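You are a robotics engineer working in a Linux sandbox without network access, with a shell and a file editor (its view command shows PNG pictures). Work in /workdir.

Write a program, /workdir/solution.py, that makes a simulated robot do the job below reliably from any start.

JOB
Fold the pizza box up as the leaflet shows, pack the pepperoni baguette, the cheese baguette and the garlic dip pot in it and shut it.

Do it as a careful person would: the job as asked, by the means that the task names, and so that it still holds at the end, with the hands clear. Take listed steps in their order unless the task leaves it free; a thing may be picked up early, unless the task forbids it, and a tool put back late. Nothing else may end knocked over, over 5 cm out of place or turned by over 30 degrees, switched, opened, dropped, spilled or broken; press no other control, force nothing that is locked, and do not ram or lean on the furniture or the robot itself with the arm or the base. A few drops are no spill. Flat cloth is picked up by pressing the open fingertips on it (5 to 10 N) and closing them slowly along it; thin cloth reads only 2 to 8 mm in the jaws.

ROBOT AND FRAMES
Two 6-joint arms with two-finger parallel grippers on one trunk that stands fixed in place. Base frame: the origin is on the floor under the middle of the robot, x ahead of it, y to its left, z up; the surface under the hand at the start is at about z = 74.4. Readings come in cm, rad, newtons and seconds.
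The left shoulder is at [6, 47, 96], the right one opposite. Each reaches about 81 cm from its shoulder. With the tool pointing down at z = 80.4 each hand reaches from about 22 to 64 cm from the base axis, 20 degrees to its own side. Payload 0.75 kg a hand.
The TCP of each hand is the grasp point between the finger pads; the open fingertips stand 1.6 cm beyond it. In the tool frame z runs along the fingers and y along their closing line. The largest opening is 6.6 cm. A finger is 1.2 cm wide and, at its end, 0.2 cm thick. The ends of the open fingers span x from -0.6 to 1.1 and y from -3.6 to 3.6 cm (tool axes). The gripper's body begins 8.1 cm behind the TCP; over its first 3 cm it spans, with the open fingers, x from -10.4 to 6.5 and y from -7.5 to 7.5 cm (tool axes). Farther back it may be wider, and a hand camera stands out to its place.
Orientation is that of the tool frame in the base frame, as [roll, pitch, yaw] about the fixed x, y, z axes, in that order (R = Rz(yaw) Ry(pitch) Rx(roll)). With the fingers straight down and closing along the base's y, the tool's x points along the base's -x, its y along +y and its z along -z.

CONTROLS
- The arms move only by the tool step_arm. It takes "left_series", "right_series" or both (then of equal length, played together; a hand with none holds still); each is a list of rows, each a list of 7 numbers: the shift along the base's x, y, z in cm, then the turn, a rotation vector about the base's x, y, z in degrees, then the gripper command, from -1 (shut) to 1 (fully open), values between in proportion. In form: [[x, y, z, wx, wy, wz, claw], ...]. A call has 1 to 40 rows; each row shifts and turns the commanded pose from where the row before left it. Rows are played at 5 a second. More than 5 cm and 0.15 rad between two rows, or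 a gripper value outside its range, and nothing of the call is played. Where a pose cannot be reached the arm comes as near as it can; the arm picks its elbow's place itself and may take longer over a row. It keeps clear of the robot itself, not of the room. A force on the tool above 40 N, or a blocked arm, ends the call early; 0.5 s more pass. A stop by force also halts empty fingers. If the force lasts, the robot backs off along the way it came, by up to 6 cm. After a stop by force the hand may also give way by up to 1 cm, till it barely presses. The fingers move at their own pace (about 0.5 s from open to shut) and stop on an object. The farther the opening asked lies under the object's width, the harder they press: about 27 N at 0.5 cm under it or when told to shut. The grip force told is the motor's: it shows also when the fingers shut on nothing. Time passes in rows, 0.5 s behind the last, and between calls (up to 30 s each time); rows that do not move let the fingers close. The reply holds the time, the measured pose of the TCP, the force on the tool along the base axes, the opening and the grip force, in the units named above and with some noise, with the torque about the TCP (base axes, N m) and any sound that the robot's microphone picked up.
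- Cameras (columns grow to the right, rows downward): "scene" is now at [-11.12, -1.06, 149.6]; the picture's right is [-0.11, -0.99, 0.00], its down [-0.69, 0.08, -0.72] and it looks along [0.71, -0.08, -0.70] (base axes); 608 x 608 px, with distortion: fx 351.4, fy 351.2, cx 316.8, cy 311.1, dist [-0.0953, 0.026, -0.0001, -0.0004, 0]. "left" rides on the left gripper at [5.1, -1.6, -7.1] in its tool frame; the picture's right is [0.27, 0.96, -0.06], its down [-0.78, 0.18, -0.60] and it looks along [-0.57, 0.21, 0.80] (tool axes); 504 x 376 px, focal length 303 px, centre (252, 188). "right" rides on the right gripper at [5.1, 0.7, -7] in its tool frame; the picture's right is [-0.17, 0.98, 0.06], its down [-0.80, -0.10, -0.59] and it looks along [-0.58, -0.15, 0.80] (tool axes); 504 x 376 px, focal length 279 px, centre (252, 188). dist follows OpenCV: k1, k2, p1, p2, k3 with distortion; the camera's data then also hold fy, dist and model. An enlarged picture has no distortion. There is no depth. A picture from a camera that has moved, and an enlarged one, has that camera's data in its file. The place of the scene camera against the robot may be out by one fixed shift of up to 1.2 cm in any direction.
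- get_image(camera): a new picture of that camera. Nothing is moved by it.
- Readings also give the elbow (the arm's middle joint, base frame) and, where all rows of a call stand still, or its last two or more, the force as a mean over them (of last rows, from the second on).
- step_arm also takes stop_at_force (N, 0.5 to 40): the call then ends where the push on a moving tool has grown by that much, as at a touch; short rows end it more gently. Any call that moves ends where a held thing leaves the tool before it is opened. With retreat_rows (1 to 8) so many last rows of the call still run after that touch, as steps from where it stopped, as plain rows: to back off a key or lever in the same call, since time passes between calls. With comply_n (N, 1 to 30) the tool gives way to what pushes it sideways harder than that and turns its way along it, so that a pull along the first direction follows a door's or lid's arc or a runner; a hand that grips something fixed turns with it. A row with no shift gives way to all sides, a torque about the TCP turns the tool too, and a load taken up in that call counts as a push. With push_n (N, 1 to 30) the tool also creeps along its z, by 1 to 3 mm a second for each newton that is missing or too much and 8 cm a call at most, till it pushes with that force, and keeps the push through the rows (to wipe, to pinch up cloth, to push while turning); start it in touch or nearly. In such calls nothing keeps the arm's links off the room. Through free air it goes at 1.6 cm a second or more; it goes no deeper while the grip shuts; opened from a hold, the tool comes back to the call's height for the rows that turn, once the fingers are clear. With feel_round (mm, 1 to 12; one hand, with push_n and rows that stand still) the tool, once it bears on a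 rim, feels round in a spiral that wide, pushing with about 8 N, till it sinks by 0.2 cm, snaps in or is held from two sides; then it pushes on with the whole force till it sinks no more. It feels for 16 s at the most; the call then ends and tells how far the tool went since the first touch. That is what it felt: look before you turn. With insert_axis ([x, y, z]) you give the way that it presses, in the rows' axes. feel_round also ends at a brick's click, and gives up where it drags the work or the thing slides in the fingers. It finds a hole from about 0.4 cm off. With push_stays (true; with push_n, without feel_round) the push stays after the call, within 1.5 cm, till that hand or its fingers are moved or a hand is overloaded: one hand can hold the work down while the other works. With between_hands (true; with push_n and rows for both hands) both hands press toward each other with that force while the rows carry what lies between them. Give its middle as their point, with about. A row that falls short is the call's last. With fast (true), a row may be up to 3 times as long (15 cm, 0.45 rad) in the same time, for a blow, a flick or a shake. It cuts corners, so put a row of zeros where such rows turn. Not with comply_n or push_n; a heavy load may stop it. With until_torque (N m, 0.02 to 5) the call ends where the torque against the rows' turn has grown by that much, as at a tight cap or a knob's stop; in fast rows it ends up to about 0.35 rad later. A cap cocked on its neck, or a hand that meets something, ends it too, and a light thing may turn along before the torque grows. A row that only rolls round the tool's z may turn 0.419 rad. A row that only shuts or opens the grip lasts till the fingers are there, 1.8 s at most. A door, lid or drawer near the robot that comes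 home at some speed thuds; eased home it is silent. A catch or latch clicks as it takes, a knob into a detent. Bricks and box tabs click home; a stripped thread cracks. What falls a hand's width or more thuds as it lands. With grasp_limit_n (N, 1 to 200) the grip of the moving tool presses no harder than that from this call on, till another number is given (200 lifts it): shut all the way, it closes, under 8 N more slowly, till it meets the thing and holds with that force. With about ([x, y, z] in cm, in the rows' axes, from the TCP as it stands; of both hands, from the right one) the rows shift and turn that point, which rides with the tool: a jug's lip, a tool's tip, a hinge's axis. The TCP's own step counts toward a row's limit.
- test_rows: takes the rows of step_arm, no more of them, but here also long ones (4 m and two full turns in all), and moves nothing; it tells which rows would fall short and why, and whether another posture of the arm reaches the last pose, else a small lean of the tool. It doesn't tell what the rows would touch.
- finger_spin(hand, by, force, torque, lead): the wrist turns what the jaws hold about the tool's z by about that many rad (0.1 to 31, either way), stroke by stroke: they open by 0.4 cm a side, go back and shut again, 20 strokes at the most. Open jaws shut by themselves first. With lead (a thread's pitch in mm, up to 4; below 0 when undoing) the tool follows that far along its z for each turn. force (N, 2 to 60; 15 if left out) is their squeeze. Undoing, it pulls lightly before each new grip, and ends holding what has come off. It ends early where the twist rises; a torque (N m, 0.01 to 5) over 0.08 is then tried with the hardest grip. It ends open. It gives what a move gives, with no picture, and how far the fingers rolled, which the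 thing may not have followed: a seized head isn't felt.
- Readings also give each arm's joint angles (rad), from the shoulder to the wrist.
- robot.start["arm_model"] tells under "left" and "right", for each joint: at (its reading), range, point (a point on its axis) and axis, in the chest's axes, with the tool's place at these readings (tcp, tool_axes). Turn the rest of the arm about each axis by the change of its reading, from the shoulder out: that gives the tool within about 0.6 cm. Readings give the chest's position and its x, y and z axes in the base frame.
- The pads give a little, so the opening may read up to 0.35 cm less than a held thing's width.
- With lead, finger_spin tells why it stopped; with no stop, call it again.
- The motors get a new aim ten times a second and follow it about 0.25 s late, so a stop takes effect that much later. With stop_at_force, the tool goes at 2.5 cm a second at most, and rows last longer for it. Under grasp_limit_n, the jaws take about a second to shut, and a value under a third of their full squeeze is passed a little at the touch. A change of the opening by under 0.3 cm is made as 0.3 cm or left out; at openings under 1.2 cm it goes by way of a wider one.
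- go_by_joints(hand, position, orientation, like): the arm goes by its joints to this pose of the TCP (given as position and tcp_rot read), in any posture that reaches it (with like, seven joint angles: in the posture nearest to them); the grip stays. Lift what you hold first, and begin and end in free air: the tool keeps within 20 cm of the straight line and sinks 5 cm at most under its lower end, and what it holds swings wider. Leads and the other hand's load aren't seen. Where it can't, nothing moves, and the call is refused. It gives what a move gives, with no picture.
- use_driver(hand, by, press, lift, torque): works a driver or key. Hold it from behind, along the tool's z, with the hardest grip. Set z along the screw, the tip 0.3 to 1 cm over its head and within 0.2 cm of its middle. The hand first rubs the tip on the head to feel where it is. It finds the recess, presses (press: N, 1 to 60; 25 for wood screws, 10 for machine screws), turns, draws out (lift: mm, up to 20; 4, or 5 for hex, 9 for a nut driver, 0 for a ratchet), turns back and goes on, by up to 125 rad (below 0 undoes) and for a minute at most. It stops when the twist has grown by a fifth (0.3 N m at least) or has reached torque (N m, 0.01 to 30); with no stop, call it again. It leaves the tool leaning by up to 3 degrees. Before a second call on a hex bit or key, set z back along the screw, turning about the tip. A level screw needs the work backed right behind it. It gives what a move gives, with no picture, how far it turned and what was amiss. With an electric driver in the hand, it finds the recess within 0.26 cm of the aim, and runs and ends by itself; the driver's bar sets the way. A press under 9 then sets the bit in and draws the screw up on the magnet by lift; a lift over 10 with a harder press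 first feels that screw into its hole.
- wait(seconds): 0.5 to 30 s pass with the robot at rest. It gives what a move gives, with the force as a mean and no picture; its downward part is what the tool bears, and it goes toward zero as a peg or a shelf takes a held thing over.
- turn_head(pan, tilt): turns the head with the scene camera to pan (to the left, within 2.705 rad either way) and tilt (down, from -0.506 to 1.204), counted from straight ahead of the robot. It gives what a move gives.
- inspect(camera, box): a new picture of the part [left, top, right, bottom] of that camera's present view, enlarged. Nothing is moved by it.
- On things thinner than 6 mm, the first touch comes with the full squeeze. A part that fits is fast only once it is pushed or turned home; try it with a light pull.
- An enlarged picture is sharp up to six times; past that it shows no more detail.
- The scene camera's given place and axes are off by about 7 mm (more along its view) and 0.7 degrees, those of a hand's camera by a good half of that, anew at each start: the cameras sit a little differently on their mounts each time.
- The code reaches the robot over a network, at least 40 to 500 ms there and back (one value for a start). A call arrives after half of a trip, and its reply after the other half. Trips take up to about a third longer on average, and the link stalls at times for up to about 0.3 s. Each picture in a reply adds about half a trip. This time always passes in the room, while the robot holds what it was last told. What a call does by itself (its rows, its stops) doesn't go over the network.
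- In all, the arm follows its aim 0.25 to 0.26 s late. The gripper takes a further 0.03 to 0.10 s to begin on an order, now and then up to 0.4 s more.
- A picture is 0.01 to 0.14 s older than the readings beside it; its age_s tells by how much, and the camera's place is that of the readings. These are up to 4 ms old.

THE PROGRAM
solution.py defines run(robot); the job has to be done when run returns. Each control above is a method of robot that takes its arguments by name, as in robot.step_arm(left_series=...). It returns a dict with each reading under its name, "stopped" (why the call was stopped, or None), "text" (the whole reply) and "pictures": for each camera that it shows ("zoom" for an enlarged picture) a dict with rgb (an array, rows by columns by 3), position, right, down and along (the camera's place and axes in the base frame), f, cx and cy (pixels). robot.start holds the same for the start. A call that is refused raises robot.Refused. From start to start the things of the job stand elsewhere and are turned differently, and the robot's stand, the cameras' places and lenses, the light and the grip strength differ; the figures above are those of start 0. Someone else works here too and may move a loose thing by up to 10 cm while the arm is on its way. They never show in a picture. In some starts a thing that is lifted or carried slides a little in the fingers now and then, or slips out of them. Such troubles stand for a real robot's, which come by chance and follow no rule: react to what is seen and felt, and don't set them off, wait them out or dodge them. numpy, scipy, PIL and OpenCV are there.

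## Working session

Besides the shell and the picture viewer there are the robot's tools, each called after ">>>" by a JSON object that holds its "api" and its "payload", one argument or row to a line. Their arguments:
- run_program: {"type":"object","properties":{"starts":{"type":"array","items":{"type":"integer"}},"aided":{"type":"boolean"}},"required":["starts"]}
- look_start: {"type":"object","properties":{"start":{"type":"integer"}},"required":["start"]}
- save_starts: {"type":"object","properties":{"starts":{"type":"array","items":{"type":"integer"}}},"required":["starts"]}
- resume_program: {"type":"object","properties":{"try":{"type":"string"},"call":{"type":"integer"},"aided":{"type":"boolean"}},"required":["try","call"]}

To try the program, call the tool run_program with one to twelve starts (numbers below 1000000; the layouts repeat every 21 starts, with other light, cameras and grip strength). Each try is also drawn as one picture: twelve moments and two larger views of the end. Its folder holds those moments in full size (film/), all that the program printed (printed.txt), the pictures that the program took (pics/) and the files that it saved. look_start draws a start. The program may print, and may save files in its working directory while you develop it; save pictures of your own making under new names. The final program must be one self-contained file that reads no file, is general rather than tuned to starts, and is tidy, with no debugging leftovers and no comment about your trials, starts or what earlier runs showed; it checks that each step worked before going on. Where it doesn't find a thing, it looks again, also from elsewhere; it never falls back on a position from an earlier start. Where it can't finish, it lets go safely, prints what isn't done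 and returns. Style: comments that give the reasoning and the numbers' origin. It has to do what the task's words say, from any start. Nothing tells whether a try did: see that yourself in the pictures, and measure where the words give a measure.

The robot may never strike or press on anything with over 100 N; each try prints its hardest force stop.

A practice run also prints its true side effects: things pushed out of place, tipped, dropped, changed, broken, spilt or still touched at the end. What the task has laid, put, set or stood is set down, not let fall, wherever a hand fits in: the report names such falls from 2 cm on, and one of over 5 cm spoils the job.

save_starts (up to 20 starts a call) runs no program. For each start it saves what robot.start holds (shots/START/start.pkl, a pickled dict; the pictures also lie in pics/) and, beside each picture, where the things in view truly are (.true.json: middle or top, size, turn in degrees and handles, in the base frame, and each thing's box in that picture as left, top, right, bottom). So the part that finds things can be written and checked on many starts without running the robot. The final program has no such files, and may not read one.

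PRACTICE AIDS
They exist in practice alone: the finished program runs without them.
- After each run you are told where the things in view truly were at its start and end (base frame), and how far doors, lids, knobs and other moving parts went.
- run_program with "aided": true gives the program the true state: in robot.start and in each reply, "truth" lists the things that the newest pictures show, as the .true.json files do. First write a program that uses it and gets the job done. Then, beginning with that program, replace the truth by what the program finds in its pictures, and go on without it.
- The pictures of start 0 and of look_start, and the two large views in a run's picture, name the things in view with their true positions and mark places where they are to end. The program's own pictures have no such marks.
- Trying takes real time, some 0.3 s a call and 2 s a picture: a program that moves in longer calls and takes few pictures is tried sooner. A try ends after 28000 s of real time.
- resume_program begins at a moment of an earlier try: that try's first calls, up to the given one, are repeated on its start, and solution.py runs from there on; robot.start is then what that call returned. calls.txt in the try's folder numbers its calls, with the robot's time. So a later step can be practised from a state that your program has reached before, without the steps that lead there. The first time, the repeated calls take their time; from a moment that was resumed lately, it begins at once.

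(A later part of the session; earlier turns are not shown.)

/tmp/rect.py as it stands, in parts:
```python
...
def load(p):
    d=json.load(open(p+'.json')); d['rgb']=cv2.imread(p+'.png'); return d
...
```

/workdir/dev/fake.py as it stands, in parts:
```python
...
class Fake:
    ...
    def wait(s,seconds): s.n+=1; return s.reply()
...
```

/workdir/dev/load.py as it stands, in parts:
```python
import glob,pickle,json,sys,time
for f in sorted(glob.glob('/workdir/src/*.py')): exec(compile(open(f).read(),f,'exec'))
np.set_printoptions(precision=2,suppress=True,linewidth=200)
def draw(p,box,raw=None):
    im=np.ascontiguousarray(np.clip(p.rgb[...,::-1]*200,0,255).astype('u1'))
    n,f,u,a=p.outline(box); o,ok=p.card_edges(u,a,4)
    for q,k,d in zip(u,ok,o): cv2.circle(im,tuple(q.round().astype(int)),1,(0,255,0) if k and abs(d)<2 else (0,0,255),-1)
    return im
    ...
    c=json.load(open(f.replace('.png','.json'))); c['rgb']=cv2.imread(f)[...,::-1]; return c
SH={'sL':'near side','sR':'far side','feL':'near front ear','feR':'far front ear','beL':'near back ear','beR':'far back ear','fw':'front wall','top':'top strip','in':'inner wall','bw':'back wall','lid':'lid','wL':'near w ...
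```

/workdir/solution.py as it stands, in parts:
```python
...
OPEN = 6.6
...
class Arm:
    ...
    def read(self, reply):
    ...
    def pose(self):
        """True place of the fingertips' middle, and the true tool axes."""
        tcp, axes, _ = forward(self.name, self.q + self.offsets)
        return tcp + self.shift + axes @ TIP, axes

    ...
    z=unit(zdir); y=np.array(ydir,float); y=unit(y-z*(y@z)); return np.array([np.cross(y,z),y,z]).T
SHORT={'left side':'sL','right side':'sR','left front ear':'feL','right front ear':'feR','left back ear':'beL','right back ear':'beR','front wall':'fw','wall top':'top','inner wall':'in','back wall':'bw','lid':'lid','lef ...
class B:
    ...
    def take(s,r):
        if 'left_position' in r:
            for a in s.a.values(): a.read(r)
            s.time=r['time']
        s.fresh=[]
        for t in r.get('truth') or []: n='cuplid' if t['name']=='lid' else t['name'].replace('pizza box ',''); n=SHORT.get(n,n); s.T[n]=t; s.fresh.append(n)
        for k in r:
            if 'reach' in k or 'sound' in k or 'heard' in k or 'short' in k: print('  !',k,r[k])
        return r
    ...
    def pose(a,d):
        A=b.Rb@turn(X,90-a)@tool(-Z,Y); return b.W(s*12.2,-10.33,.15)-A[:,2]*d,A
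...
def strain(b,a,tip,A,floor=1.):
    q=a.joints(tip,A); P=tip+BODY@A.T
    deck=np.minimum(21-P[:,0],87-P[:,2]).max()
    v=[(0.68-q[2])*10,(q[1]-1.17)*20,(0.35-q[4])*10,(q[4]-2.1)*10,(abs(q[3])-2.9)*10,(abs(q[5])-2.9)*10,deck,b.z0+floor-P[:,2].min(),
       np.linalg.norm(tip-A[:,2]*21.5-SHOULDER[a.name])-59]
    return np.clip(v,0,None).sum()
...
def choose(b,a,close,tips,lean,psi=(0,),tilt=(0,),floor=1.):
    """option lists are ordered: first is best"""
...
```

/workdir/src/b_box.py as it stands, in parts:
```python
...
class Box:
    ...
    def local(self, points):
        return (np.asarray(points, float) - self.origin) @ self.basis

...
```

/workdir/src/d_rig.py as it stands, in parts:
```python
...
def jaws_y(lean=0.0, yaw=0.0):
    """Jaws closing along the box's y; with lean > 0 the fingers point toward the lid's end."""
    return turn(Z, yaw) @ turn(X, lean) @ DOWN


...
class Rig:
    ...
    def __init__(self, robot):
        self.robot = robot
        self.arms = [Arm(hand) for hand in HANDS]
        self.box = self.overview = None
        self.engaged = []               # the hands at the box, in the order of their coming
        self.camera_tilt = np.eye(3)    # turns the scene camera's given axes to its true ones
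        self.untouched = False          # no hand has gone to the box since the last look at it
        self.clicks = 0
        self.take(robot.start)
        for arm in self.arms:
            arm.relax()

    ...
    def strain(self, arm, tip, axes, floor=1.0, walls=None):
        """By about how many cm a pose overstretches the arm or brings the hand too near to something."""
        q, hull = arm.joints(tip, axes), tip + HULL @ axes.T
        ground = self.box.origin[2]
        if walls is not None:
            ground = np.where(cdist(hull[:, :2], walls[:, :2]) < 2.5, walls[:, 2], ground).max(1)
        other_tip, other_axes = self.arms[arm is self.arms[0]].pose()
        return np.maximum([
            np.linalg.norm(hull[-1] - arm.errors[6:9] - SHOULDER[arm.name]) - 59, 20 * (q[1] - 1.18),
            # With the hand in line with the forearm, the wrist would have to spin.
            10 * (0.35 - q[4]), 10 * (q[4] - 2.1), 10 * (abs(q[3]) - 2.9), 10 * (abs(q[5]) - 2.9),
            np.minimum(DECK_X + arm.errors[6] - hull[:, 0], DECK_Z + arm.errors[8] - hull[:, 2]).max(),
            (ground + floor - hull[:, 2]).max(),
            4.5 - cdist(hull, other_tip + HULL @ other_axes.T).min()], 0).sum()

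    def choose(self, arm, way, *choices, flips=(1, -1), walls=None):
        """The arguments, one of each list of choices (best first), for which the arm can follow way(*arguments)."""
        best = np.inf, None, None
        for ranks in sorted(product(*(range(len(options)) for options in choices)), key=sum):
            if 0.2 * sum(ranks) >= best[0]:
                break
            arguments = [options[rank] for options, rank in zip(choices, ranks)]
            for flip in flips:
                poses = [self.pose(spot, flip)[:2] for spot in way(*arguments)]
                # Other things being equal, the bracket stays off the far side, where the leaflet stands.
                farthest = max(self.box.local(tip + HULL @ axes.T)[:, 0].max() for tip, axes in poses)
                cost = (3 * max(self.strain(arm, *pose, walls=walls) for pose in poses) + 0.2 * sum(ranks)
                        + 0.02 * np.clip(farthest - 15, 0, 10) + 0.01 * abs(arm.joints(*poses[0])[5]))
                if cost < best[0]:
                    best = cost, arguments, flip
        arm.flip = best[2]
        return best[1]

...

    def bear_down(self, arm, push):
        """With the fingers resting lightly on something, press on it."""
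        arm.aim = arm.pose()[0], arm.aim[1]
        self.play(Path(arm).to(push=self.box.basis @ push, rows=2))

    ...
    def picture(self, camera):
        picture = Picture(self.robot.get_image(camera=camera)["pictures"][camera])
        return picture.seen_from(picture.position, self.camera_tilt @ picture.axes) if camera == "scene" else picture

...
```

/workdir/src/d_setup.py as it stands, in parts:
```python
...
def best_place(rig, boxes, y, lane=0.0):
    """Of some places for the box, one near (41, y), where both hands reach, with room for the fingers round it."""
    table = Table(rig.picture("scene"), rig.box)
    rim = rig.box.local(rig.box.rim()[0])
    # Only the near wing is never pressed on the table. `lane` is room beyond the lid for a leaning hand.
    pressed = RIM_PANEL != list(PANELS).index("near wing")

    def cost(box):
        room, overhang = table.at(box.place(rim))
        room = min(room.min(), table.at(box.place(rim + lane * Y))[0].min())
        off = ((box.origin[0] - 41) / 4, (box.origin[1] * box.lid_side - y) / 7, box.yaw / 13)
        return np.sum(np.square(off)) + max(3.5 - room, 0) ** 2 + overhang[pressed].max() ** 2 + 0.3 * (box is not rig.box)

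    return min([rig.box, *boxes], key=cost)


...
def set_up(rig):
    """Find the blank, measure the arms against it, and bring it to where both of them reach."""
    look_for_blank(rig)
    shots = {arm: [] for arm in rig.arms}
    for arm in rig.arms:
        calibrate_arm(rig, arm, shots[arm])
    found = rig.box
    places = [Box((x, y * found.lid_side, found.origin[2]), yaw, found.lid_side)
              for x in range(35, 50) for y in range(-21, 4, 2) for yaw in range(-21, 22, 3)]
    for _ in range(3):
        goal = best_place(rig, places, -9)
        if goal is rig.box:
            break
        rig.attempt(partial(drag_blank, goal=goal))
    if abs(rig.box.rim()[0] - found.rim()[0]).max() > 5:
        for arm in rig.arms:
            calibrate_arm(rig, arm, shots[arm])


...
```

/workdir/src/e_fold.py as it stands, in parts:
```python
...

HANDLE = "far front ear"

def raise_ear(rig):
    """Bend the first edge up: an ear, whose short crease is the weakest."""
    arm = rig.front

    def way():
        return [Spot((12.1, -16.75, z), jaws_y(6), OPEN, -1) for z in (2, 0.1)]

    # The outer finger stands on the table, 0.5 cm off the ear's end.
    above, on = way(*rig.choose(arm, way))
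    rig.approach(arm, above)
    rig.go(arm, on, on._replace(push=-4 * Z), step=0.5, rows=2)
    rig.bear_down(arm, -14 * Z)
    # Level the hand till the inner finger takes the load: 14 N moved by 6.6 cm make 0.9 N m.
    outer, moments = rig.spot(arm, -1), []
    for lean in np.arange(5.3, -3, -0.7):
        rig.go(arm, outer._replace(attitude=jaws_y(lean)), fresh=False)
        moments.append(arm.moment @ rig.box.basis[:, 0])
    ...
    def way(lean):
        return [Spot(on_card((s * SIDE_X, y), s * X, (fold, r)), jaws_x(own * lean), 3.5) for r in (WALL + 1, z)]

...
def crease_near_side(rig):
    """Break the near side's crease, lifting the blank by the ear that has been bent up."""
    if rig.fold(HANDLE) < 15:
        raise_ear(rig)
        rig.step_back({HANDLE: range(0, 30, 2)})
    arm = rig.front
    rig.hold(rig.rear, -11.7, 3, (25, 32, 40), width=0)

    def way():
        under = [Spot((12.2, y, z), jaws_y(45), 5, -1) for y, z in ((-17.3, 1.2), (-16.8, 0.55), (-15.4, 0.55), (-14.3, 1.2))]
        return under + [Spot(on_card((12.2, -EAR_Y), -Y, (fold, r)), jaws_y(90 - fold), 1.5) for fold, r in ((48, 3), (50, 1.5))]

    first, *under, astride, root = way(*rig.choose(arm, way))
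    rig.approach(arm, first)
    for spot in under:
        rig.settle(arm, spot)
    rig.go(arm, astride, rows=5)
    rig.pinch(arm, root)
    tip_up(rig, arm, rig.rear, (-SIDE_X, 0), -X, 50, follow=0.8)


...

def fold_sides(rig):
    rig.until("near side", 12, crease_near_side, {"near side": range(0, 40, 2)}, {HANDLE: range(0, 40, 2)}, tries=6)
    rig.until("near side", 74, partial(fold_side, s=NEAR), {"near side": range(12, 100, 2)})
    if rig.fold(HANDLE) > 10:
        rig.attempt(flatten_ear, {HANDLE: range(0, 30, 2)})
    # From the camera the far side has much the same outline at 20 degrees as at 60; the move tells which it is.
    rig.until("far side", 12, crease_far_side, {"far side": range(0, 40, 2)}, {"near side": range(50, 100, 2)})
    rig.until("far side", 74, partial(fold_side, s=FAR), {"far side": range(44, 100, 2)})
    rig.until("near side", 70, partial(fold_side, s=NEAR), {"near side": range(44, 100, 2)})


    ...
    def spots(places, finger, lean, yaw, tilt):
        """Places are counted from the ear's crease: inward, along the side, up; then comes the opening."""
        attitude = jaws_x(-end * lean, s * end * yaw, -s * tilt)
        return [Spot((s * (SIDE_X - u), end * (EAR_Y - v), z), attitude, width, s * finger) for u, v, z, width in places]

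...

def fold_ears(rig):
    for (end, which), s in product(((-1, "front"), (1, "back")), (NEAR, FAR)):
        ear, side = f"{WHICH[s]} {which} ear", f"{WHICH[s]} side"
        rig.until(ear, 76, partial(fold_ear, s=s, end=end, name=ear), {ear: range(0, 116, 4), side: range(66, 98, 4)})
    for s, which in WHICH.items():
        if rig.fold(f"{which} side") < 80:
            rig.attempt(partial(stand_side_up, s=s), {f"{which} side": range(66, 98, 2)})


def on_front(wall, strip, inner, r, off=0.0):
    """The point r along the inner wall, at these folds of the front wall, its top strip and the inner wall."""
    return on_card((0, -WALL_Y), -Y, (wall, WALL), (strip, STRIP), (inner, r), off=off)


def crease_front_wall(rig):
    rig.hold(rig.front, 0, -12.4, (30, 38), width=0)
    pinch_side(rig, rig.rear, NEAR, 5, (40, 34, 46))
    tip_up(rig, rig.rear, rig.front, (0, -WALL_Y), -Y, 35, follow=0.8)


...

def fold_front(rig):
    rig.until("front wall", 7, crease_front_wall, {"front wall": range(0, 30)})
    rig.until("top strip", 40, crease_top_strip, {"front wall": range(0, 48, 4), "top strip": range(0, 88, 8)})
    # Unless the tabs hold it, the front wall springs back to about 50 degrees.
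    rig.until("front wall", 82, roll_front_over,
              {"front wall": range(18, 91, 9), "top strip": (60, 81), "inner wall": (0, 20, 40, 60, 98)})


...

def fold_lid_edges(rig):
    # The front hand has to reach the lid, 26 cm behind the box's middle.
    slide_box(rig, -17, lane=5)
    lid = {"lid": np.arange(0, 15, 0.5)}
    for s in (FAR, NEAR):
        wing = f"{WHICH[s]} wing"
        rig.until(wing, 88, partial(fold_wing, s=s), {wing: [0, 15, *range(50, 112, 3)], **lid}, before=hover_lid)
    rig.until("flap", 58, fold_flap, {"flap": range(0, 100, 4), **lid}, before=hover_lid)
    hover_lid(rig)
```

```bash
cd /workdir && python3 dev/fake.py 41 -12 -14 2>&1 | tail -8 | cut -c1-150; python3 dev/fake.py 41 -12 -8 2>&1 | tail -12| cut -c1-150;  python3 dev/fake.py 42 -13 6 2>&1 | tail -12| cut -c1-150; grep -h "out of reach\|STOP" runs/*/printed.txt | cut -c1-230 | grep -iv "force" | sort | uniq -c | sort -rn | head -12
```

```text
    m(rig); rig.expect({SH[k]:v for k,v in a.items()}); rig.park()
    ~^^^^^
  File "/workdir/src/e_fold.py", line 312, in fold_wing
    rig.approach(arm, at(3.4, 36.5, 1.5))
    ~~~~~~~~~~~~^^^^^^^^^^^^^^^^^^^^^^^^^
  File "/workdir/src/d_rig.py", line 178, in approach
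    raise Retry(f"the {arm.name} hand does not get to its place")
Retry: the left hand does not get to its place
(41.0, -12.0, -8.0, 1) 371 calls 3416 rows
    tip_up/crease_near_side r 0.5 [ 0.4 -0.   2.4  2.   0.3  1.6] 28
    fold_side r 2.0 [0.9 0.4 2.2 0.7 0.3 1.9] 32
    tip_up/crease_far_side l 1.2 [-0.7  1.1  0.4 -0.8  1.6  0.7] 60
    roll_front_over r 0.8 [0.7 0.5 1.8 0.  0.9 0.8] 43
    fold_wing Tl 0.7 [-0.3  0.9  1.  -0.9  1.3 -3. ] 56
    fold_wing l 0.6 [-0.3  0.9  1.1 -0.9  1.2 -3. ] 55
     Tl 1.0 [-0.3  0.9  1.  -0.9  1.2 -3. ] 55
    tuck_lid_in r 0.5 [0.8 0.5 1.4 0.1 1.1 0.9] 49
    tuck_lid_in l 0.4 [-0.7  0.8  1.3 -1.1  0.8  0.1] 52
(42.0, -13.0, 6.0, 1) 371 calls 3313 rows
    raise_ear/crease_near_side r 3.3 [ 0.6  1.3  0.5 -0.6  1.7  0.5] 60
    tip_up/crease_front_wall l 2.3 [-1.1  1.2  0.2 -0.1  1.5  0.3] 61
    roll_front_over r 0.8 [0.6 0.6 1.7 0.  0.9 0.5] 45
    fold_wing l 2.5 [-0.7  0.4  2.5 -2.2  0.8  1.4] 24
    tuck_lid_in r 0.5 [0.7 0.5 1.4 0.1 1.2 0.6] 50
    tuck_lid_in l 0.4 [-0.8  0.7  1.5 -1.2  0.5  0. ] 48
     24 STOP left hand out of reach, approached as far as the arm can
     15 STOP right hand out of reach, approached as far as the arm can
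      2   ! right hand out of reach, approached as far as the arm can row 5 (row 5: joint 2 at its end (1 is at the shoulder); short by 0.6 cm and 0.0 rad)
      2   ! right hand out of reach, approached as far as the arm can row 1 (row 1: the arm would meet the robot's body; short by 0.6 cm and 0.0 rad)
      2   ! right hand out of reach, approached as far as the arm can row 1 (row 1: the arm would meet the robot's body; short by 0.4 cm and 0.017 rad)
      2   ! left hand out of reach, approached as far as the arm can row 2 (row 2: joint 2 at its end (1 is at the shoulder); short by 0.4 cm and 0.0 rad)
      2   ! left hand out of reach, approached as far as the arm can row 1 (row 1: the arm can't take that pose from this posture; short by 0.6 cm and 0.0 rad)
      2   ! left hand out of reach, approached as far as the arm can row 1 (row 1: joint 2 at its end (1 is at the shoulder); short by 0.8 cm and 0.017 rad)
      2   ! left hand out of reach, approached as far as the arm can row 1 (row 1: joint 2 at its end (1 is at the shoulder); short by 0.7 cm and 0.017 rad)
      2   ! left hand out of reach, approached as far as the arm can row 1 (row 1: joint 2 at its end (1 is at the shoulder); short by 0.6 cm and 0.017 rad)
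      2   ! left hand out of reach, approached as far as the arm can row 1 (row 1: joint 2 at its end (1 is at the shoulder); short by 0.3 cm and 0.0 rad)
      1 STOP stopped in row 8 (right hand): the arm was blocked (hand on something outside); the commanded pose is now the measured one
```

```bash
cd /workdir && python3 - <<'E'
def sub(f,*pairs):
    s=open(f).read()
    for a,b in zip(pairs[::2],pairs[1::2]):
        assert s.count(a)==1,(f,a,s.count(a)); s=s.replace(a,b)
    open(f,'w').write(s)
open('dev/ed.py','w').write('''import glob
def sub(*pairs):
    for a,b in zip(pairs[::2],pairs[1::2]):
        hits=[(f,open(f).read()) for f in glob.glob('/workdir/src/*.py') if a in open(f).read()]
        if len(hits)!=1 or hits[0][1].count(a)!=1: print('NO UNIQUE MATCH',len(hits),a[:80]); continue
        open(hits[0][0],'w').write(hits[0][1].replace(a,b))
''')
exec(open('dev/ed.py').read())
sub("10 * (abs(q[5]) - 2.9)","10 * (abs(q[5]) - 2.75)",
"-Y, 35, follow=0.8","-Y, 35, follow=0.5",
"best_place(rig, places, -9)","best_place(rig, places, -12)",
"(box.origin[0] - 41) / 4, (box.origin[1] * box.lid_side - y) / 7, box.yaw / 13","(box.origin[0] - 41) / 2.5, (box.origin[1] * box.lid_side - y) / 4, box.yaw / 8",
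"""    def way():
        return [Spot((12.1, -16.75, z), jaws_y(6), OPEN, -1) for z in (2, 0.1)]
""","""    def way():
        return [Spot((12.1, -16.75, z), jaws_y(lean), OPEN, -1) for z, lean in ((2, 6), (0.1, 6), (3, -33))]
""","above, on = way(*rig.choose(arm, way))","above, on, _ = way(*rig.choose(arm, way))")
E
cat > dev/wrap.py <<'E'

# ======== development wrapper
import pickle,sys,os,time as _t,traceback
np.set_printoptions(precision=2,suppress=True,linewidth=250)
_SH={'left side':'sL','right side':'sR','left front ear':'feL','right front ear':'feR','left back ear':'beL','right back ear':'beR','front wall':'fw','wall top':'top','inner wall':'in','back wall':'bw','lid':'lid','left lid wing':'wL','right lid wing':'wR','lid flap':'flap'}
_MINE={'sL':'near side','sR':'far side','feL':'near front ear','feR':'far front ear','beL':'near back ear','beR':'far back ear','fw':'front wall','top':'top strip','in':'inner wall','bw':'back wall','lid':'lid','wL':'near wing','wR':'far wing','flap':'flap'}
def _log(*a,f='log.txt'):
    for g in {f,'v.txt'}: print(*a,file=open(g,'a'))
def _where():
    f=sys._getframe(); 
    while f and (f.f_code.co_name.startswith(('_','<')) or hasattr(Rig,f.f_code.co_name)): f=f.f_back
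    return f.f_code.co_name
class _Proxy:
    def __init__(s,r): s.r=r; s.start=r.start; s.Refused=r.Refused; s.n=0; s.T={}; s.shown={}; s.note(r.start); s.rig=None
    def note(s,r):
        s.time=r.get('time',0)
        for t in r.get('truth') or []:
            n='cuplid' if t['name']=='lid' else t['name'].replace('pizza box ',''); s.T[_SH.get(n,n)]=t
    def angles(s):
        sw=(lambda n:n.translate(str.maketrans('LR','RL'))) if s.rig.box.lid_side<0 else (lambda n:n)
        return {n:s.T[sw(n)]['now'] for n in _MINE if sw(n) in s.T}
    def __getattr__(s,name):
        def _call(**k):
            r=getattr(s.r,name)(**k); s.n+=1; s.note(r)
            for key in r:
                if 'reach' in key or key=='heard' or (key=='stopped' and r[key]): _log('   !',s.n,_where(),key[:10],str(r[key])[:85])
            return r
        return _call
def _wrap(name,before=None,after=None):
    f=getattr(Rig,name)
    def _g(self,*a,**k):
        _P.rig=self
        if before: before(self,*a,**k)
        r=f(self,*a,**k)
        if after: after(self,r,*a,**k)
        return r
    setattr(Rig,name,_g)
def _save(rig): pickle.dump(({k:v for k,v in rig.__dict__.items() if k not in('robot','overview')},_P.step),open(f'st{_P.n}.pkl','wb'))
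def _attempt(rig,move,*g,**k):
    _save(rig); _log(f'@{_P.n} t={_P.time:.0f}',getattr(move,'func',move).__name__,*[(v.origin,v.yaw) if isinstance(v,Box) else str(v).replace('np.float64','')[:70] for v in getattr(move,'keywords',{}).values()])
def _surveyed(rig,r,*groups,**k):
    b=rig.box; t=_P.T.get('pizza box'); A=_P.angles(); names=[n for g in groups for n in g]
    _log('   =',b.origin.round(1),'%.1f'%b.yaw,*([b.origin[:2].round(1)-t['centre'][:2]] if t else []),*[f"{n}={b.angles[m]:.0f}"+(f"({A[n]:.0f})" if n in A else '') for n,m in _MINE.items() if m in names or abs(b.angles[m]-A.get(n,b.angles[m]))>6],'pic',len(os.listdir('pics')) if os.path.exists('pics') else '')
def _went(rig,r,arm,*spots,**k):
    A=_P.angles(); t=_P.T.get('pizza box'); b=rig.box
    if t: A.update(x=t['centre'][0]*10,y=t['centre'][1]*10,yaw=t['yaw'],tilt=t['tilt'])
    ch={n:v for n,v in A.items() if abs(v-_P.shown.get(n,0))>1.4}; _P.shown.update(ch)
    _log('     ',_P.n,_where()[:12],arm.name[0],np.round(spots[-1].point,1),'e',((arm.pose()[0]-rig.pose(spots[-1],arm.flip)[0])@b.basis).round(1),'F',(arm.force@b.basis).astype(int),'w%.1f'%arm.opening,*[f'{n}={v:.0f}' for n,v in ch.items()],f='v.txt')
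def _chose(rig,r,arm,way,*c,**k):
    st=max(rig.strain(arm,*rig.pose(s,arm.flip)[:2],walls=k.get('walls')) for s in way(*r))
    _log('     chose',_where(),arm.name[0],r,arm.flip,'strain %.1f'%st,f='log.txt' if st>.5 else 'v.txt')
_wrap('attempt',_attempt); _wrap('survey',None,_surveyed); _wrap('go',None,_went); _wrap('choose',None,_chose)
_wrap('bear_down',None,lambda rig,r,arm,push:_log('      press',arm.name[0],rig.box.local(arm.pose()[0]),f='v.txt'))
_cal=calibrate
def calibrate(hand,shots):
    e,fit=_cal(hand,shots); _log('cal',hand,len(shots),'%.2f'%fit,np.degrees(e[:6]).round(1),e[6:12].round(1)); return e,fit
_print=print
def print(*a,**k):
    if 'file' in k: _print(*a,**k)
    else: _log('   #',*a)
_run=run; _STEPS=['set_up','fold_sides','fold_ears','fold_front','fold_lid_edges','pack','shut']
def run(robot):
    global _P
    _P=_Proxy(robot); first=0; state=None
    if RESUME:
        state,first=pickle.load(open(f'/workdir/runs/{RESUME[0]}/st{RESUME[1]}.pkl','rb')); _P.n=RESUME[1]; _P.start=_P.wait(seconds=.5)
    def _mk(i,f):
        def _step(rig):
            _P.rig=rig; _P.step=i
            if i==0 and state: rig.__dict__.update(state); rig.overview=rig.picture('scene')
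            if i>=first and i<=LAST: _save(rig); _log(f'@{_P.n} STEP',f.__name__); f(rig)
        return _step
    for i,n in enumerate(_STEPS): globals()[n]=_mk(i,globals()[n])
    try: _run(_P)
    except Exception: _log(traceback.format_exc()[-900:])
    _log('END',_P.n,'t=%.0f'%_P.time,*([f'{n}={v:.0f}' for n,v in _P.angles().items()] if _P.rig.box else []))
E
cat > build.sh <<'E'
# sh build.sh            final
# sh build.sh dev [LAST [RUN CALL]]
cat src/*.py > solution.py
if [ "$1" = dev ]; then cat dev/wrap.py >> solution.py; echo "LAST=${2:-9}" >> solution.py
if [ -n "$3" ]; then echo "RESUME=('$3',$4)"; else echo "RESUME=None"; fi >> solution.py; fi
python3 -m py_compile solution.py
E
sh build.sh dev
```

```text
(no output)
```

>>> {"api": "run_program", "payload": {
  "starts": [0],
  "aided": true
}}

```text
start 0: the program ran to its end; ended at 0 s after 0 calls; force stops 0; side effects: none; picture: runs/053_start0/film.png
truly, at the start (base frame, cm): pizza box middle [41.9, -10.1, 74.5], turned -8.0 degrees; pepperoni baguette middle [44.8, -55.5, 75.6], turned -104.0 degrees; pizza box inside top [41.9, -10.0, 74.7], turned -8.0 degrees; cheese baguette middle [33.3, -50.2, 75.6], turned -112.0 degrees; garlic dip pot middle [41.2, 39.2, 75.5], turned -126.0 degrees; pizza box left back ear middle [31.2, 4.5, 74.5], turned to 0.0 degrees (shut 90.0, open 0.0); pizza box left side middle [29.4, -8.4, 74.5], turned to 0.0 degrees (shut 90.0, open 0.0); pizza box back wall middle [43.6, 2.8, 74.5], turned to -0.0 degrees (shut 90.0, open 0.0); pizza box left lid wing middle [33.9, 17.1, 74.5], turned to 0.0 degrees (shut 90.0, open 0.0); pizza box inner wall middle [39.3, -28.5, 74.5], turned to 0.0 degrees (shut 90.0, open 0.0); pizza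 box wall top middle [39.7, -25.8, 74.5], turned to 0.0 degrees (shut 90.0, open 0.0); baking tray middle [40.0, -52.2, 74.9], turned 73.0 degrees; pizza box front wall middle [40.1, -23.1, 74.5], turned to -0.0 degrees (shut 90.0, open 0.0); pizza box lid middle [45.3, 15.2, 74.5], turned to 0.0 degrees (shut 90.0, open 0.0); pizza box left front ear middle [27.6, -21.6, 74.5], turned to -0.0 degrees (shut 90.0, open 0.0); pizza box right back ear middle [56.0, 1.1, 74.5], turned to 0.0 degrees (shut 90.0, open 0.0)
truly, at the end (base frame, cm): pizza box middle [41.9, -10.1, 74.5], turned -8.0 degrees; pepperoni baguette middle [44.8, -55.5, 75.6], turned -104.0 degrees; pizza box inside top [41.9, -10.0, 74.7], turned -8.0 degrees; cheese baguette middle [33.3, -50.2, 75.6], turned -112.0 degrees; garlic dip pot middle [41.2, 39.2, 75.5], turned -126.0 degrees; pizza box left back ear middle [31.2, 4.5, 74.5], turned to 0.0 degrees (shut 90.0, open 0.0); pizza box left side middle [29.4, -8.4, 74.5], turned to 0.0 degrees (shut 90.0, open 0.0); pizza box back wall middle [43.6, 2.8, 74.5], turned to -0.0 degrees (shut 90.0, open 0.0); pizza box left lid wing middle [33.9, 17.1, 74.5], turned to 0.0 degrees (shut 90.0, open 0.0); pizza box inner wall middle [39.3, -28.5, 74.5], turned to 0.0 degrees (shut 90.0, open 0.0); pizza box wall top middle [39.7, -25.8, 74.5], turned to 0.0 degrees (shut 90.0, open 0.0); baking tray middle [40.0, -52.2, 74.9], turned 73.0 degrees; pizza box front wall middle [40.1, -23.1, 74.5], turned to -0.0 degrees (shut 90.0, open 0.0); pizza box lid middle [45.3, 15.2, 74.5], turned to 0.0 degrees (shut 90.0, open 0.0); pizza box left front ear middle [27.6, -21.6, 74.5], turned to -0.0 degrees (shut 90.0, open 0.0); pizza box right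 back ear middle [56.0, 1.1, 74.5], turned to 0.0 degrees (shut 90.0, open 0.0)
truly, parts that move: pizza box left back ear turns from 90 (shut) to 0 (open) degrees: 0 at the start, 0 to 0 on the way, 0 at the end; pizza box left side turns from 90 (shut) to 0 (open) degrees: 0 at the start, 0 to 0 on the way, 0 at the end; pizza box back wall turns from 90 (shut) to 0 (open) degrees: -0 at the start, -0 to -0 on the way, -0 at the end; pizza box left lid wing turns from 90 (shut) to 0 (open) degrees: 0 at the start, 0 to 0 on the way, 0 at the end; pizza box inner wall turns from 90 (shut) to 0 (open) degrees: 0 at the start, 0 to 0 on the way, 0 at the end; pizza box wall top turns from 90 (shut) to 0 (open) degrees: 0 at the start, 0 to 0 on the way, 0 at the end; pizza box front wall turns from 90 (shut) to 0 (open) degrees: -0 at the start, -0 to -0 on the way, -0 at the end; pizza box lid turns from 90 (shut) to 0 (open) degrees: 0 at the start, 0 to 0 on the way, 0 at the end
```

```bash
cd /workdir && cat runs/053_start0/log.txt
```

```text
Traceback (most recent call last):
  File "solution.py", line 1596, in run
    try: _run(_P)
         ~~~~^^^^
  File "solution.py", line 1517, in run
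    step(rig)
    ~~~~^^^^^
  File "solution.py", line 1593, in _step
    if i>=first and i<=LAST: _save(rig); _log(f'@{_P.n} STEP',f.__name__); f(rig)
                             ~~~~~^^^^^
  File "solution.py", line 1560, in _save
    def _save(rig): pickle.dump(({k:v for k,v in rig.__dict__.items() if k not in('robot','overview')},_P.step),open(f'st{_P.n}.pkl','wb'))
                    ~~~~~~~~~~~^^^^^^^^^^^^^^^^^^^^^^^^^^^^^^^^^^^^^^^^^^^^^^^^^^^^^^^^^^^^^^^^^^^^^^^^^^^^^^^^^^^^^^^^^^^^^^^^^^^^^^^^^^^^
_pickle.PicklingError: Can't pickle <class '<run_path>.Arm'>: import of module '<run_path>' failed

END 0 t=0
```

```bash
cd /workdir && python3 - <<'E'
s=open('dev/wrap.py').read()
s=s.replace("pickle.dump(({k:v for k,v in rig.__dict__.items() if k not in('robot','overview')},_P.step)","pickle.dump((([a.__dict__ for a in rig.arms],rig.box and (rig.box.origin,rig.box.yaw,rig.box.lid_side,rig.box.angles),rig.camera_tilt),_P.step)")
s=s.replace("rig.__dict__.update(state);","[a.__dict__.update(d) for a,d in zip(rig.arms,state[0])]; rig.box=Box(*state[1]); rig.camera_tilt=state[2];")
open('dev/wrap.py','w').write(s)
E
sh build.sh dev
```

```text
(no output)
```

>>> {"api": "run_program", "payload": {
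  "starts": [0],
  "aided": true
}}

```text
start 0: the program ran to its end; ended at 1890 s after 689 calls; force stops 2, the hardest at 40 N; side effects: none; picture: runs/054_start0/film.png
truly, at the start (base frame, cm): pizza box middle [41.9, -10.1, 74.5], turned -8.0 degrees; pepperoni baguette middle [44.8, -55.5, 75.6], turned -104.0 degrees; pizza box inside top [41.9, -10.0, 74.7], turned -8.0 degrees; cheese baguette middle [33.3, -50.2, 75.6], turned -112.0 degrees; garlic dip pot middle [41.2, 39.2, 75.5], turned -126.0 degrees; pizza box left back ear middle [31.2, 4.5, 74.5], turned to 0.0 degrees (shut 90.0, open 0.0); pizza box left side middle [29.4, -8.4, 74.5], turned to 0.0 degrees (shut 90.0, open 0.0); pizza box back wall middle [43.6, 2.8, 74.5], turned to -0.0 degrees (shut 90.0, open 0.0); pizza box left lid wing middle [33.9, 17.1, 74.5], turned to 0.0 degrees (shut 90.0, open 0.0); pizza box inner wall middle [39.3, -28.5, 74.5], turned to 0.0 degrees (shut 90.0, open 0.0); pizza box wall top middle [39.7, -25.8, 74.5], turned to 0.0 degrees (shut 90.0, open 0.0); baking tray middle [40.0, -52.2, 74.9], turned 73.0 degrees; pizza box front wall middle [40.1, -23.1, 74.5], turned to -0.0 degrees (shut 90.0, open 0.0); pizza box lid middle [45.3, 15.2, 74.5], turned to 0.0 degrees (shut 90.0, open 0.0); pizza box left front ear middle [27.6, -21.6, 74.5], turned to -0.0 degrees (shut 90.0, open 0.0); pizza box right back ear middle [56.0, 1.1, 74.5], turned to 0.0 degrees (shut 90.0, open 0.0)
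truly, at the end (base frame, cm): pizza box middle [42.8, -4.4, 74.5], turned -1.0 degrees; pepperoni baguette middle [47.2, -5.9, 75.5], turned -99.0 degrees; pizza box inside top [42.8, -4.2, 74.7], turned -1.0 degrees; cheese baguette middle [38.6, -6.1, 75.5], turned -82.0 degrees; garlic dip pot middle [41.2, 39.2, 75.5], turned -126.0 degrees; baking tray middle [40.5, -52.9, 74.9], turned 71.0 degrees; pizza box lid flap middle [43.4, 31.4, 80.2], turned to 67.9 degrees (shut 90.0, open 0.0); pizza box left lid wing middle [33.9, 21.2, 78.4], turned to 101.7 degrees (shut 90.0, open 0.0)
truly, parts that move: pizza box left back ear turns from 90 (shut) to 0 (open) degrees: 0 at the start, -3.3 to 172 on the way, 90.3 at the end; pizza box left side turns from 90 (shut) to 0 (open) degrees: 0 at the start, 0 to 134.4 on the way, 88.8 at the end; pizza box back wall turns from 90 (shut) to 0 (open) degrees: -0 at the start, -0 to 19.3 on the way, 2.3 at the end; pizza box left lid wing turns from 90 (shut) to 0 (open) degrees: 0 at the start, 0 to 172 on the way, 101.7 at the end; pizza box inner wall turns from 90 (shut) to 0 (open) degrees: 0 at the start, 0 to 104.9 on the way, 96 at the end; pizza box wall top turns from 90 (shut) to 0 (open) degrees: 0 at the start, 0 to 101.6 on the way, 83.1 at the end; pizza box front wall turns from 90 (shut) to 0 (open) degrees: -0 at the start, -2.7 to 91.7 on the way, 89.4 at the end; pizza box lid turns from 90 (shut) to 0 (open) degrees: 0 at the start, -2.5 to 32 on the way, 7.8 at the end
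```

```bash
cd /workdir; cut -c1-170 runs/054_start0/log.txt | head -120
```

```text
@0 STEP set_up
   = [41.1 -9.9 75.4] -7.5 [-0.8  0.2] pic 26
cal left 7 1.00 [ 0.1  0.3 -0.4  0.5  0.6  1.2] [-1.1 -0.1  1.   0.2  0.6  0.4]
   = [41.1 -9.9 75.4] -7.5 [-0.8  0.2] pic 42
cal right 7 1.00 [-0.3 -0.4  0.1  2.1 -2.2  4.2] [-1.4 -0.   0.7 -0.   0.1 -0.2]
@54 t=0 drag_blank (array([ 41.  , -13.  ,  75.35]), 0)
   = [ 40.9 -12.5  75.4] -1.6 [-0.8  0.2] pic 48
@70 STEP fold_sides
@70 t=0 crease_near_side
   # Letting go and looking again: the ear slid off the finger.
   = [ 40.5 -13.   75.4] -3.0 [-0.8  0.2] sL=3(0) feR=0(1) pic 54
@87 t=0 crease_near_side
   = [ 40.6 -12.9  75.4] -2.8 [-0.8  0.2] feR=16(13) pic 58
   = [ 41.2 -12.3  75.4] -5.2 [-0.8  0.2] sL=25(25) feR=26(27) pic 62
@128 t=0 fold_side -1
   = [ 41.3 -12.3  75.4] -5.0 [-0.7  0.2] sL=80(80) pic 66
@146 t=0 flatten_ear
   = [ 41.2 -12.2  75.4] -5.3 [-0.8  0.3] feR=6(8) pic 70
@155 t=0 crease_far_side
   = [ 41.4 -11.9  75.4] -5.5 [-0.7  0.2] sL=80(80) sR=19(23) pic 74
@173 t=0 fold_side 1
   = [ 41.3 -11.9  75.4] -5.9 [-0.7  0.3] sR=85(84) feR=6(-3) pic 78
@192 STEP fold_ears
@192 t=0 fold_ear -1 -1 near front ear
   = [ 41.3 -11.9  75.4] -5.9 [-0.7  0.3] sL=82(80) feL=92(92) feR=6(-3) pic 82
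@213 t=0 fold_ear 1 -1 far front ear
   = [ 41.3 -11.9  75.4] -5.8 [-0.7  0.2] sR=85(81) feR=92(91) pic 86
@234 t=0 fold_ear -1 1 near back ear
   = [ 41.3 -11.8  75.4] -5.8 [-0.7  0.3] sL=82(80) beL=92(91) pic 90
@255 t=0 fold_ear 1 1 far back ear
   = [ 41.4 -12.   75.4] -6.4 [-0.8  0.2] sR=77(75) beR=96(94) pic 94
@276 t=0 stand_side_up 1
   = [ 41.5 -11.9  75.4] -6.3 [-0.7  0.2] sR=87(85) pic 98
@291 STEP fold_front
@291 t=0 crease_front_wall
   = [ 41.  -12.2  75.4] -6.3 [-0.7  0.2] fw=10(12) pic 102
@309 t=0 crease_top_strip
   = [ 41.  -12.2  75.4] -6.2 [-0.7  0.2] fw=15(17) top=63(60) pic 106
@331 t=0 roll_front_over
   ! 350 roll_front_over stopped stopped in row 3 (right hand): the held thing left the tool; the commanded pose is no
   ! 353 roll_front_over stopped stopped in row 3 (right hand): the held thing left the tool; the commanded pose is no
   ! 358 roll_front_over stopped stopped in row 3 (right hand): the force on the tool passed its limit at 40 N (the re
   ! 371 roll_front_over heard click, click
   ! 372 roll_front_over stopped stopped in row 2 (left hand): the force on the tool passed its limit at 40 N (the rea
   = [ 40.9 -12.3  75.4] -3.2 [-0.7  0.2] sL=82(89) fw=90(90) top=81(80) in=20(99) pic 110
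@377 STEP fold_lid_edges
@378 t=0 slide
   = [ 40.7 -17.5  75.4] -2.7 [-0.7  0.2] sL=82(89) in=20(99) pic 116
@388 t=0 crease_lid
   = [ 40.5 -17.9  75.4] -2.5 [-0.7  0.2] sL=82(89) in=20(97) lid=6(10) pic 122
@406 t=0 fold_wing 1
   = [ 40.5 -18.   75.4] -3.1 [-0.7  0.1] sL=82(89) in=20(97) lid=4(6) wR=74(66) pic 126
@432 t=0 fold_wing 1
   = [ 40.5 -18.   75.4] -3.1 [-0.7  0.1] sL=82(89) in=20(97) lid=4(5) wR=106(102) pic 130
@457 t=0 fold_wing -1
   = [ 41.2 -18.2  75.4] -1.1 [-0.7  0.2] sL=82(89) in=20(97) lid=3(4) wL=59(102) pic 134
@482 t=0 fold_wing -1
   = [ 41.2 -18.2  75.4] -1.0 [-0.7  0.2] sL=82(89) in=20(97) lid=3(3) wL=104(102) pic 138
@507 t=0 crease_lid
   = [ 41.  -18.5  75.4] -1.1 [-0.7  0.2] sL=82(89) in=20(97) lid=7(11) pic 142
@525 t=0 fold_flap
   = [ 41.  -18.4  75.4] -1.4 [-0.7  0.3] sL=82(89) in=20(97) lid=5(7) flap=71(68) pic 146
@543 STEP pack
@545 t=0 slide
   = [41.6 -4.8 75.4] -0.9 [-0.8  0.2] sL=82(89) in=20(96) pic 154
@555 t=0 slide
   = [42.  -6.  75.4] -0.8 [-0.8  0.3] sL=82(89) in=20(96) pic 160
@565 t=0 slide
   = [42.  -4.2 75.4] -0.4 [-0.8  0.2] sL=82(89) in=20(96) pic 166
@575 t=0 put_in pepperoni baguette Food(centre=array([  2.35, -50.64]), yaw=(-13.31542196013271), width=( (4.3, (-1.6)) -8.0
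   = [42.  -4.1 75.4] -0.4 [-0.8  0.3] sL=82(89) in=20(96) pic 174
@595 t=0 put_in cheese baguette Food(centre=array([ -9.25, -45.63]), yaw=(-18.261770094992286), width= (-4.3, (-1.6)) 8.0
   # Letting go and looking again: the cheese baguette is not in the fingers.
   = [42.  -4.1 75.4] -0.4 [-0.8  0.3] sL=82(89) in=20(96) pic 184
@609 t=0 put_in cheese baguette Food(centre=array([ -9.22, -45.65]), yaw=(-17.688094919191258), width= (-4.3, (-1.6)) 8.0
   # Letting go and looking again: the cheese baguette is not in the fingers.
   = [42.1 -4.1 75.4] -0.4 [-0.7  0.3] sL=82(89) in=20(96) pic 192
@623 t=0 put_in cheese baguette Food(centre=array([ -9.05, -45.62]), yaw=(-16.745591743410884), width= (-4.3, (-1.6)) 8.0
   # Letting go and looking again: the cheese baguette is not in the fingers.
   = [42.1 -4.1 75.4] -0.4 [-0.7  0.3] sL=82(89) in=20(96) pic 200
@639 t=0 put_in cheese baguette Food(centre=array([ -9.07, -45.7 ]), yaw=(-16.86155086700144), width=( (-4.3, (-1.6)) 8.0
   = [42.1 -4.1 75.4] -0.4 [-0.7  0.3] sL=82(89) in=20(96) pic 208
@659 t=0 put_in garlic dip pot Food(centre=array([-2.35, 43.45]), yaw=(-50.37867180364006), width=(4. (0, (5.9)) 0
   # Letting go and looking again: the garlic dip pot is no longer where it was seen.
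   = [42.  -4.1 75.4] -0.5 [-0.8  0.3] sL=82(89) in=20(96) pic 216
@664 t=0 put_in garlic dip pot Food(centre=array([-2.38, 43.44]), yaw=(-48.190928823621846), width=(4 (0, (5.9)) 0
   # Letting go and looking again: the garlic dip pot is no longer where it was seen.
   = [42.  -4.1 75.4] -0.5 [-0.8  0.3] sL=82(89) in=20(96) pic 222
@669 t=0 put_in garlic dip pot Food(centre=array([-2.36, 43.45]), yaw=(-49.85691520212211), width=(4. (0, (5.9)) 0
   # Letting go and looking again: the garlic dip pot is no longer where it was seen.
   = [42.  -4.1 75.4] -0.5 [-0.8  0.3] sL=82(89) in=20(96) pic 228
@674 t=0 put_in garlic dip pot Food(centre=array([-2.36, 43.43]), yaw=(-44.46573892457122), width=(4. (0, (5.9)) 0
   # Letting go and looking again: the garlic dip pot is no longer where it was seen.
   = [42.1 -4.1 75.4] -0.5 [-0.7  0.3] sL=82(89) in=20(96) pic 234
@679 t=0 put_in garlic dip pot Food(centre=array([-2.38, 43.43]), yaw=(-47.10157629986671), width=(4. (0, (5.9)) 0
   # Letting go and looking again: the garlic dip pot is no longer where it was seen.
   = [42.1 -4.1 75.4] -0.5 [-0.7  0.3] sL=82(89) in=20(96) pic 240
@684 t=0 put_in garlic dip pot Food(centre=array([-2.38, 43.43]), yaw=(-50.30661347793952), width=(4. (0, (5.9)) 0
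   # Letting go and looking again: the garlic dip pot is no longer where it was seen.
   = [42.1 -4.1 75.4] -0.5 [-0.7  0.3] sL=82(89) in=20(96) pic 246
   # Stopped: the garlic dip pot is not in its place. Not done: packing, shutting the box.
END 689 t=0 sL=89 sR=89 feL=90 feR=90 beL=90 beR=93 fw=89 top=83 in=96 bw=2 lid=8 wL=102 wR=102 flap=68
```

```bash
cd /workdir && cat > v.sh <<'E'
# sh v.sh RUN FROM TO : verbose log between two @marks
sed -n "/^@$2 /,/^@$3 /p" runs/$1/v.txt | sed 's/  */ /g; s/\[ /[/g; s/ \]/]/g; s/\. / /g; s/\.\]/]/g; s/0\././g' | cut -c1-140
E
sed -i 's|s/0\\././g|s/\\b0\\././g|' v.sh; sh v.sh 054_start0 70 128 | head -32; sh v.sh 054_start0 331 377 | sed 's/roll_front_o r//'; grep press runs/054_start0/v.txt | awk '{print $2,$NF}' | tr '\n' ' '
```

```text
@70 STEP fold_sides
@70 t=0 crease_near_side
 chose raise_ear r [] 1 strain .0
 73 raise_ear r [12.1 -16.8 2] e [0 -.1 -0] F [0 0 3] w6.6 x=417 y=-127 yaw=-2
 74 raise_ear r [12.1 -16.8 .1] e [0 -0 0] F [1 0 10] w6.6
 press r [12.12 -13.53 .46]
 76 raise_ear r [12.1 -16.7 .1] e [0 -0 -0] F [-8 -4 23] w6.5
 77 raise_ear r [12.1 -16.7 .1] e [-0 -0 -.1] F [-9 -4 23] w6.6
 78 raise_ear r [12.1 -16.7 .1] e [-0 -0 -.1] F [-8 -3 22] w6.6
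 79 raise_ear r [12.1 -16.7 .1] e [-0 -0 -.1] F [-9 -3 23] w6.6
 80 raise_ear r [12.1 -16.7 .1] e [-0 -0 -0] F [-11 -6 24] w6.6
 82 raise_ear r [12.1 -10.4 .4] e [-.6 1.2 -1.3] F [-2 -1 15] w1.5 x=412 y=-133
 83 raise_ear r [12.1 -10.4 .4] e [-1.2 1.3 -1] F [12 11 4] w0.0 y=-138 yaw=-5
 # Letting go and looking again: the ear slid off the finger.
 = [40.5 -13 75.4] -3.0 [-.8 .2] sL=3(0) feR=0(1) pic 54
@87 t=0 crease_near_side
 chose raise_ear r [] 1 strain .0
 90 raise_ear r [12.1 -16.8 2] e [-.1 -.1 0] F [1 0 4] w6.6 y=-132 yaw=-3
 91 raise_ear r [12.1 -16.8 .1] e [.2 .2 0] F [0 0 8] w6.6
 press r [12.3 -13.34 .46]
 93 raise_ear r [12.3 -16.6 .1] e [0 -0 -0] F [-10 -3 24] w6.5
 94 raise_ear r [12.3 -16.6 .1] e [0 -0 -0] F [-9 -4 24] w6.5
 95 raise_ear r [12.3 -16.6 .1] e [-0 -0 -.1] F [-9 -4 23] w6.5
 96 raise_ear r [12.3 -16.6 .1] e [-0 -0 -.1] F [-8 -3 23] w6.5
 97 raise_ear r [12.3 -16.6 .1] e [-0 -0 -.1] F [-9 -5 23] w6.5
 98 raise_ear r [12.3 -16.6 .1] e [-0 -0 -0] F [-10 -5 23] w6.5
 100 raise_ear r [12.3 -10.2 .3] e [.1 .2 -0] F [-12 -10 27] w6.0 feR=36
 101 raise_ear r [12.3 -10.2 .3] e [-0 .1 -.1] F [11 6 13] w5.7 feR=21
 = [40.6 -12.9 75.4] -2.8 [-.8 .2] feR=16(13) pic 58
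 chose crease_near_side l [25, 0] 1 strain .0
 108 crease_near_ l [-11.7 3 2] e [-0 -0 .2] F [1 -1 4] w0.0 feR=13 x=414
 109 crease_near_ l [-11.7 3 .6] e [.1 .2 -.2] F [-2 4 13] w0.0
@331 t=0 roll_front_over
 chose roll_front_over l [45, 0] 1 strain .0
 334 roll_front_o l [0 3 2] e [.1 -0 .2] F [-9 7 5] w4.0 top=60
 335 roll_front_o l [0 3 .6] e [0 .1 0] F [-3 4 14] w4.0
 press l [.05 3.1 .56]
 chose roll_front_over r [] 1 strain .0
 338  [0 -22 6] e [-.1 -.1 0] F [1 -1 4] w6.6
 339  [0 -16 1.3] e [.1 -0 .1] F [-6 -2 5] w6.6
 340  [0 -14.6 .7] e [.1 0 -0] F [-5 -2 5] w6.6
 341  [0 -11.5 4] e [0 .3 .1] F [2 -4 -10] w6.6 fw=81
 342  [0 -10.9 4.1] e [.3 -.4 -.1] F [-4 -3 4] w4.9
 343  [0 -10.9 4.1] e [.1 -.4 -.2] F [10 -1 -9] w4.9 fw=80
 344  [0 -10.9 4.1] e [-0 0 .1] F [-2 -4 -3] w4.9 feL=95 fw=86
 345  [0 -11 4.1] e [-.2 .4 -0] F [1 -5 -7] w5.0 feL=105 feR=108 fw=92 top=63
 346  [0 -11 4.1] e [-.2 .4 .2] F [-6 -12 7] w4.8 sL=85 feL=108 feR=109 top=71 in=11
 347  [0 -11 4.1] e [-.2 .5 .4] F [-8 -12 14] w4.7 sL=90 sR=90 top=79 in=19
 348  [0 -11 3.2] e [-.1 .6 .8] F [-5 -6 25] w4.5 sL=92 sR=92 feR=107 in=28
 349  [0 -11 2.4] e [-.6 .1 -1.3] F [1 4 4] w3.7 sL=89 sR=90 feL=90 feR=90 fw=88 top=89 in=57
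 ! 350 roll_front_over stopped stopped in row 3 (right hand): the held thing left the tool; the commanded pose is no
 351  [0 -11 1.8] e [-.5 .2 -.2] F [0 0 0] w2.9 top=96 in=55
 352  [0 -11 1.8] e [-.5 .4 -.2] F [-1 -4 0] w3.0 in=52
 ! 353 roll_front_over stopped stopped in row 3 (right hand): the held thing left the tool; the commanded pose is no
 354  [0 -11 1.5] e [-.4 .4 .1] F [0 -1 0] w2.2 fw=89 in=62
 355  [0 -11 1.5] e [-.3 .3 .1] F [-7 -11 13] w2.1
 356  [0 -9.9 .9] e [-.3 .4 .7] F [-4 1 22] w2.1
 357  [0 -10.1 .9] e [-.3 .6 .7] F [-14 -6 35] w2.1
 ! 358 roll_front_over stopped stopped in row 3 (right hand): the force on the tool passed its limit at 40 N (the re
 359  [0 -10.3 .9] e [-.2 .9 .4] F [0 -1 -2] w2.2 in=66
 360  [0 -10.4 1] e [-.2 .5 .4] F [10 10 -7] w1.3 top=73 in=99
 361  [0 -10.4 1.1] e [-.2 .4 .3] F [8 12 0] w1.2 top=70 in=104
 362  [0 -10.4 .8] e [-.1 .4 .4] F [-9 -2 18] w1.2
 363  [0 -10.4 .7] e [.1 .2 -.3] F [-6 0 12] w0.9 top=78 in=102
 364  [0 -10.4 1] e [-.6 -.2 -.6] F [9 16 -3] w0.9 x=412 y=-128
 365  [0 -10.4 1.1] e [-.7 -.2 -.7] F [7 14 -7] w1.1
 366  [0 -10.4 .8] e [-.3 -.3 -.3] F [-14 -4 1] w0.8
 367  [0 -10.4 .7] e [.1 -.2 0] F [-14 -6 0] w0.9 x=414
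 368  [0 -10.4 1] e [.2 -.2 -.4] F [11 15 -18] w0.9 yaw=-4
 369  [0 -10.4 1.1] e [-.4 -.3 -.5] F [11 15 -22] w1.1 x=411 y=-130 yaw=-6
 370  [0 -10.4 .8] e [.2 -.2 .6] F [-15 -9 -2] w0.9 x=415 y=-128 yaw=-4 tilt=2
 ! 371 roll_front_over heard click, click
 371  [0 -10.4 .7] e [.7 -.1 .5] F [-13 -9 1] w0.9 top=80 in=101 x=417
 ! 372 roll_front_over stopped stopped in row 2 (left hand): the force on the tool passed its limit at 40 N (the rea
 = [40.9 -12.3 75.4] -3.2 [-.7 .2] sL=82(89) fw=90(90) top=81(80) in=20(99) pic 110
@377 STEP fold_lid_edges
r 0.53] l 0.45] r 0.46] r 0.46] l 0.33] l 0.56] r 0.53] r 0.58] l 0.55] l ] l 0.48] r 0.54] r 0.56] l 0.56] r 0.51] l 0.58] l 0.56] l 0.42] r 0.76] r 0.77] r 0.78] r 0.72] l 0.58] r 0.73] 
```

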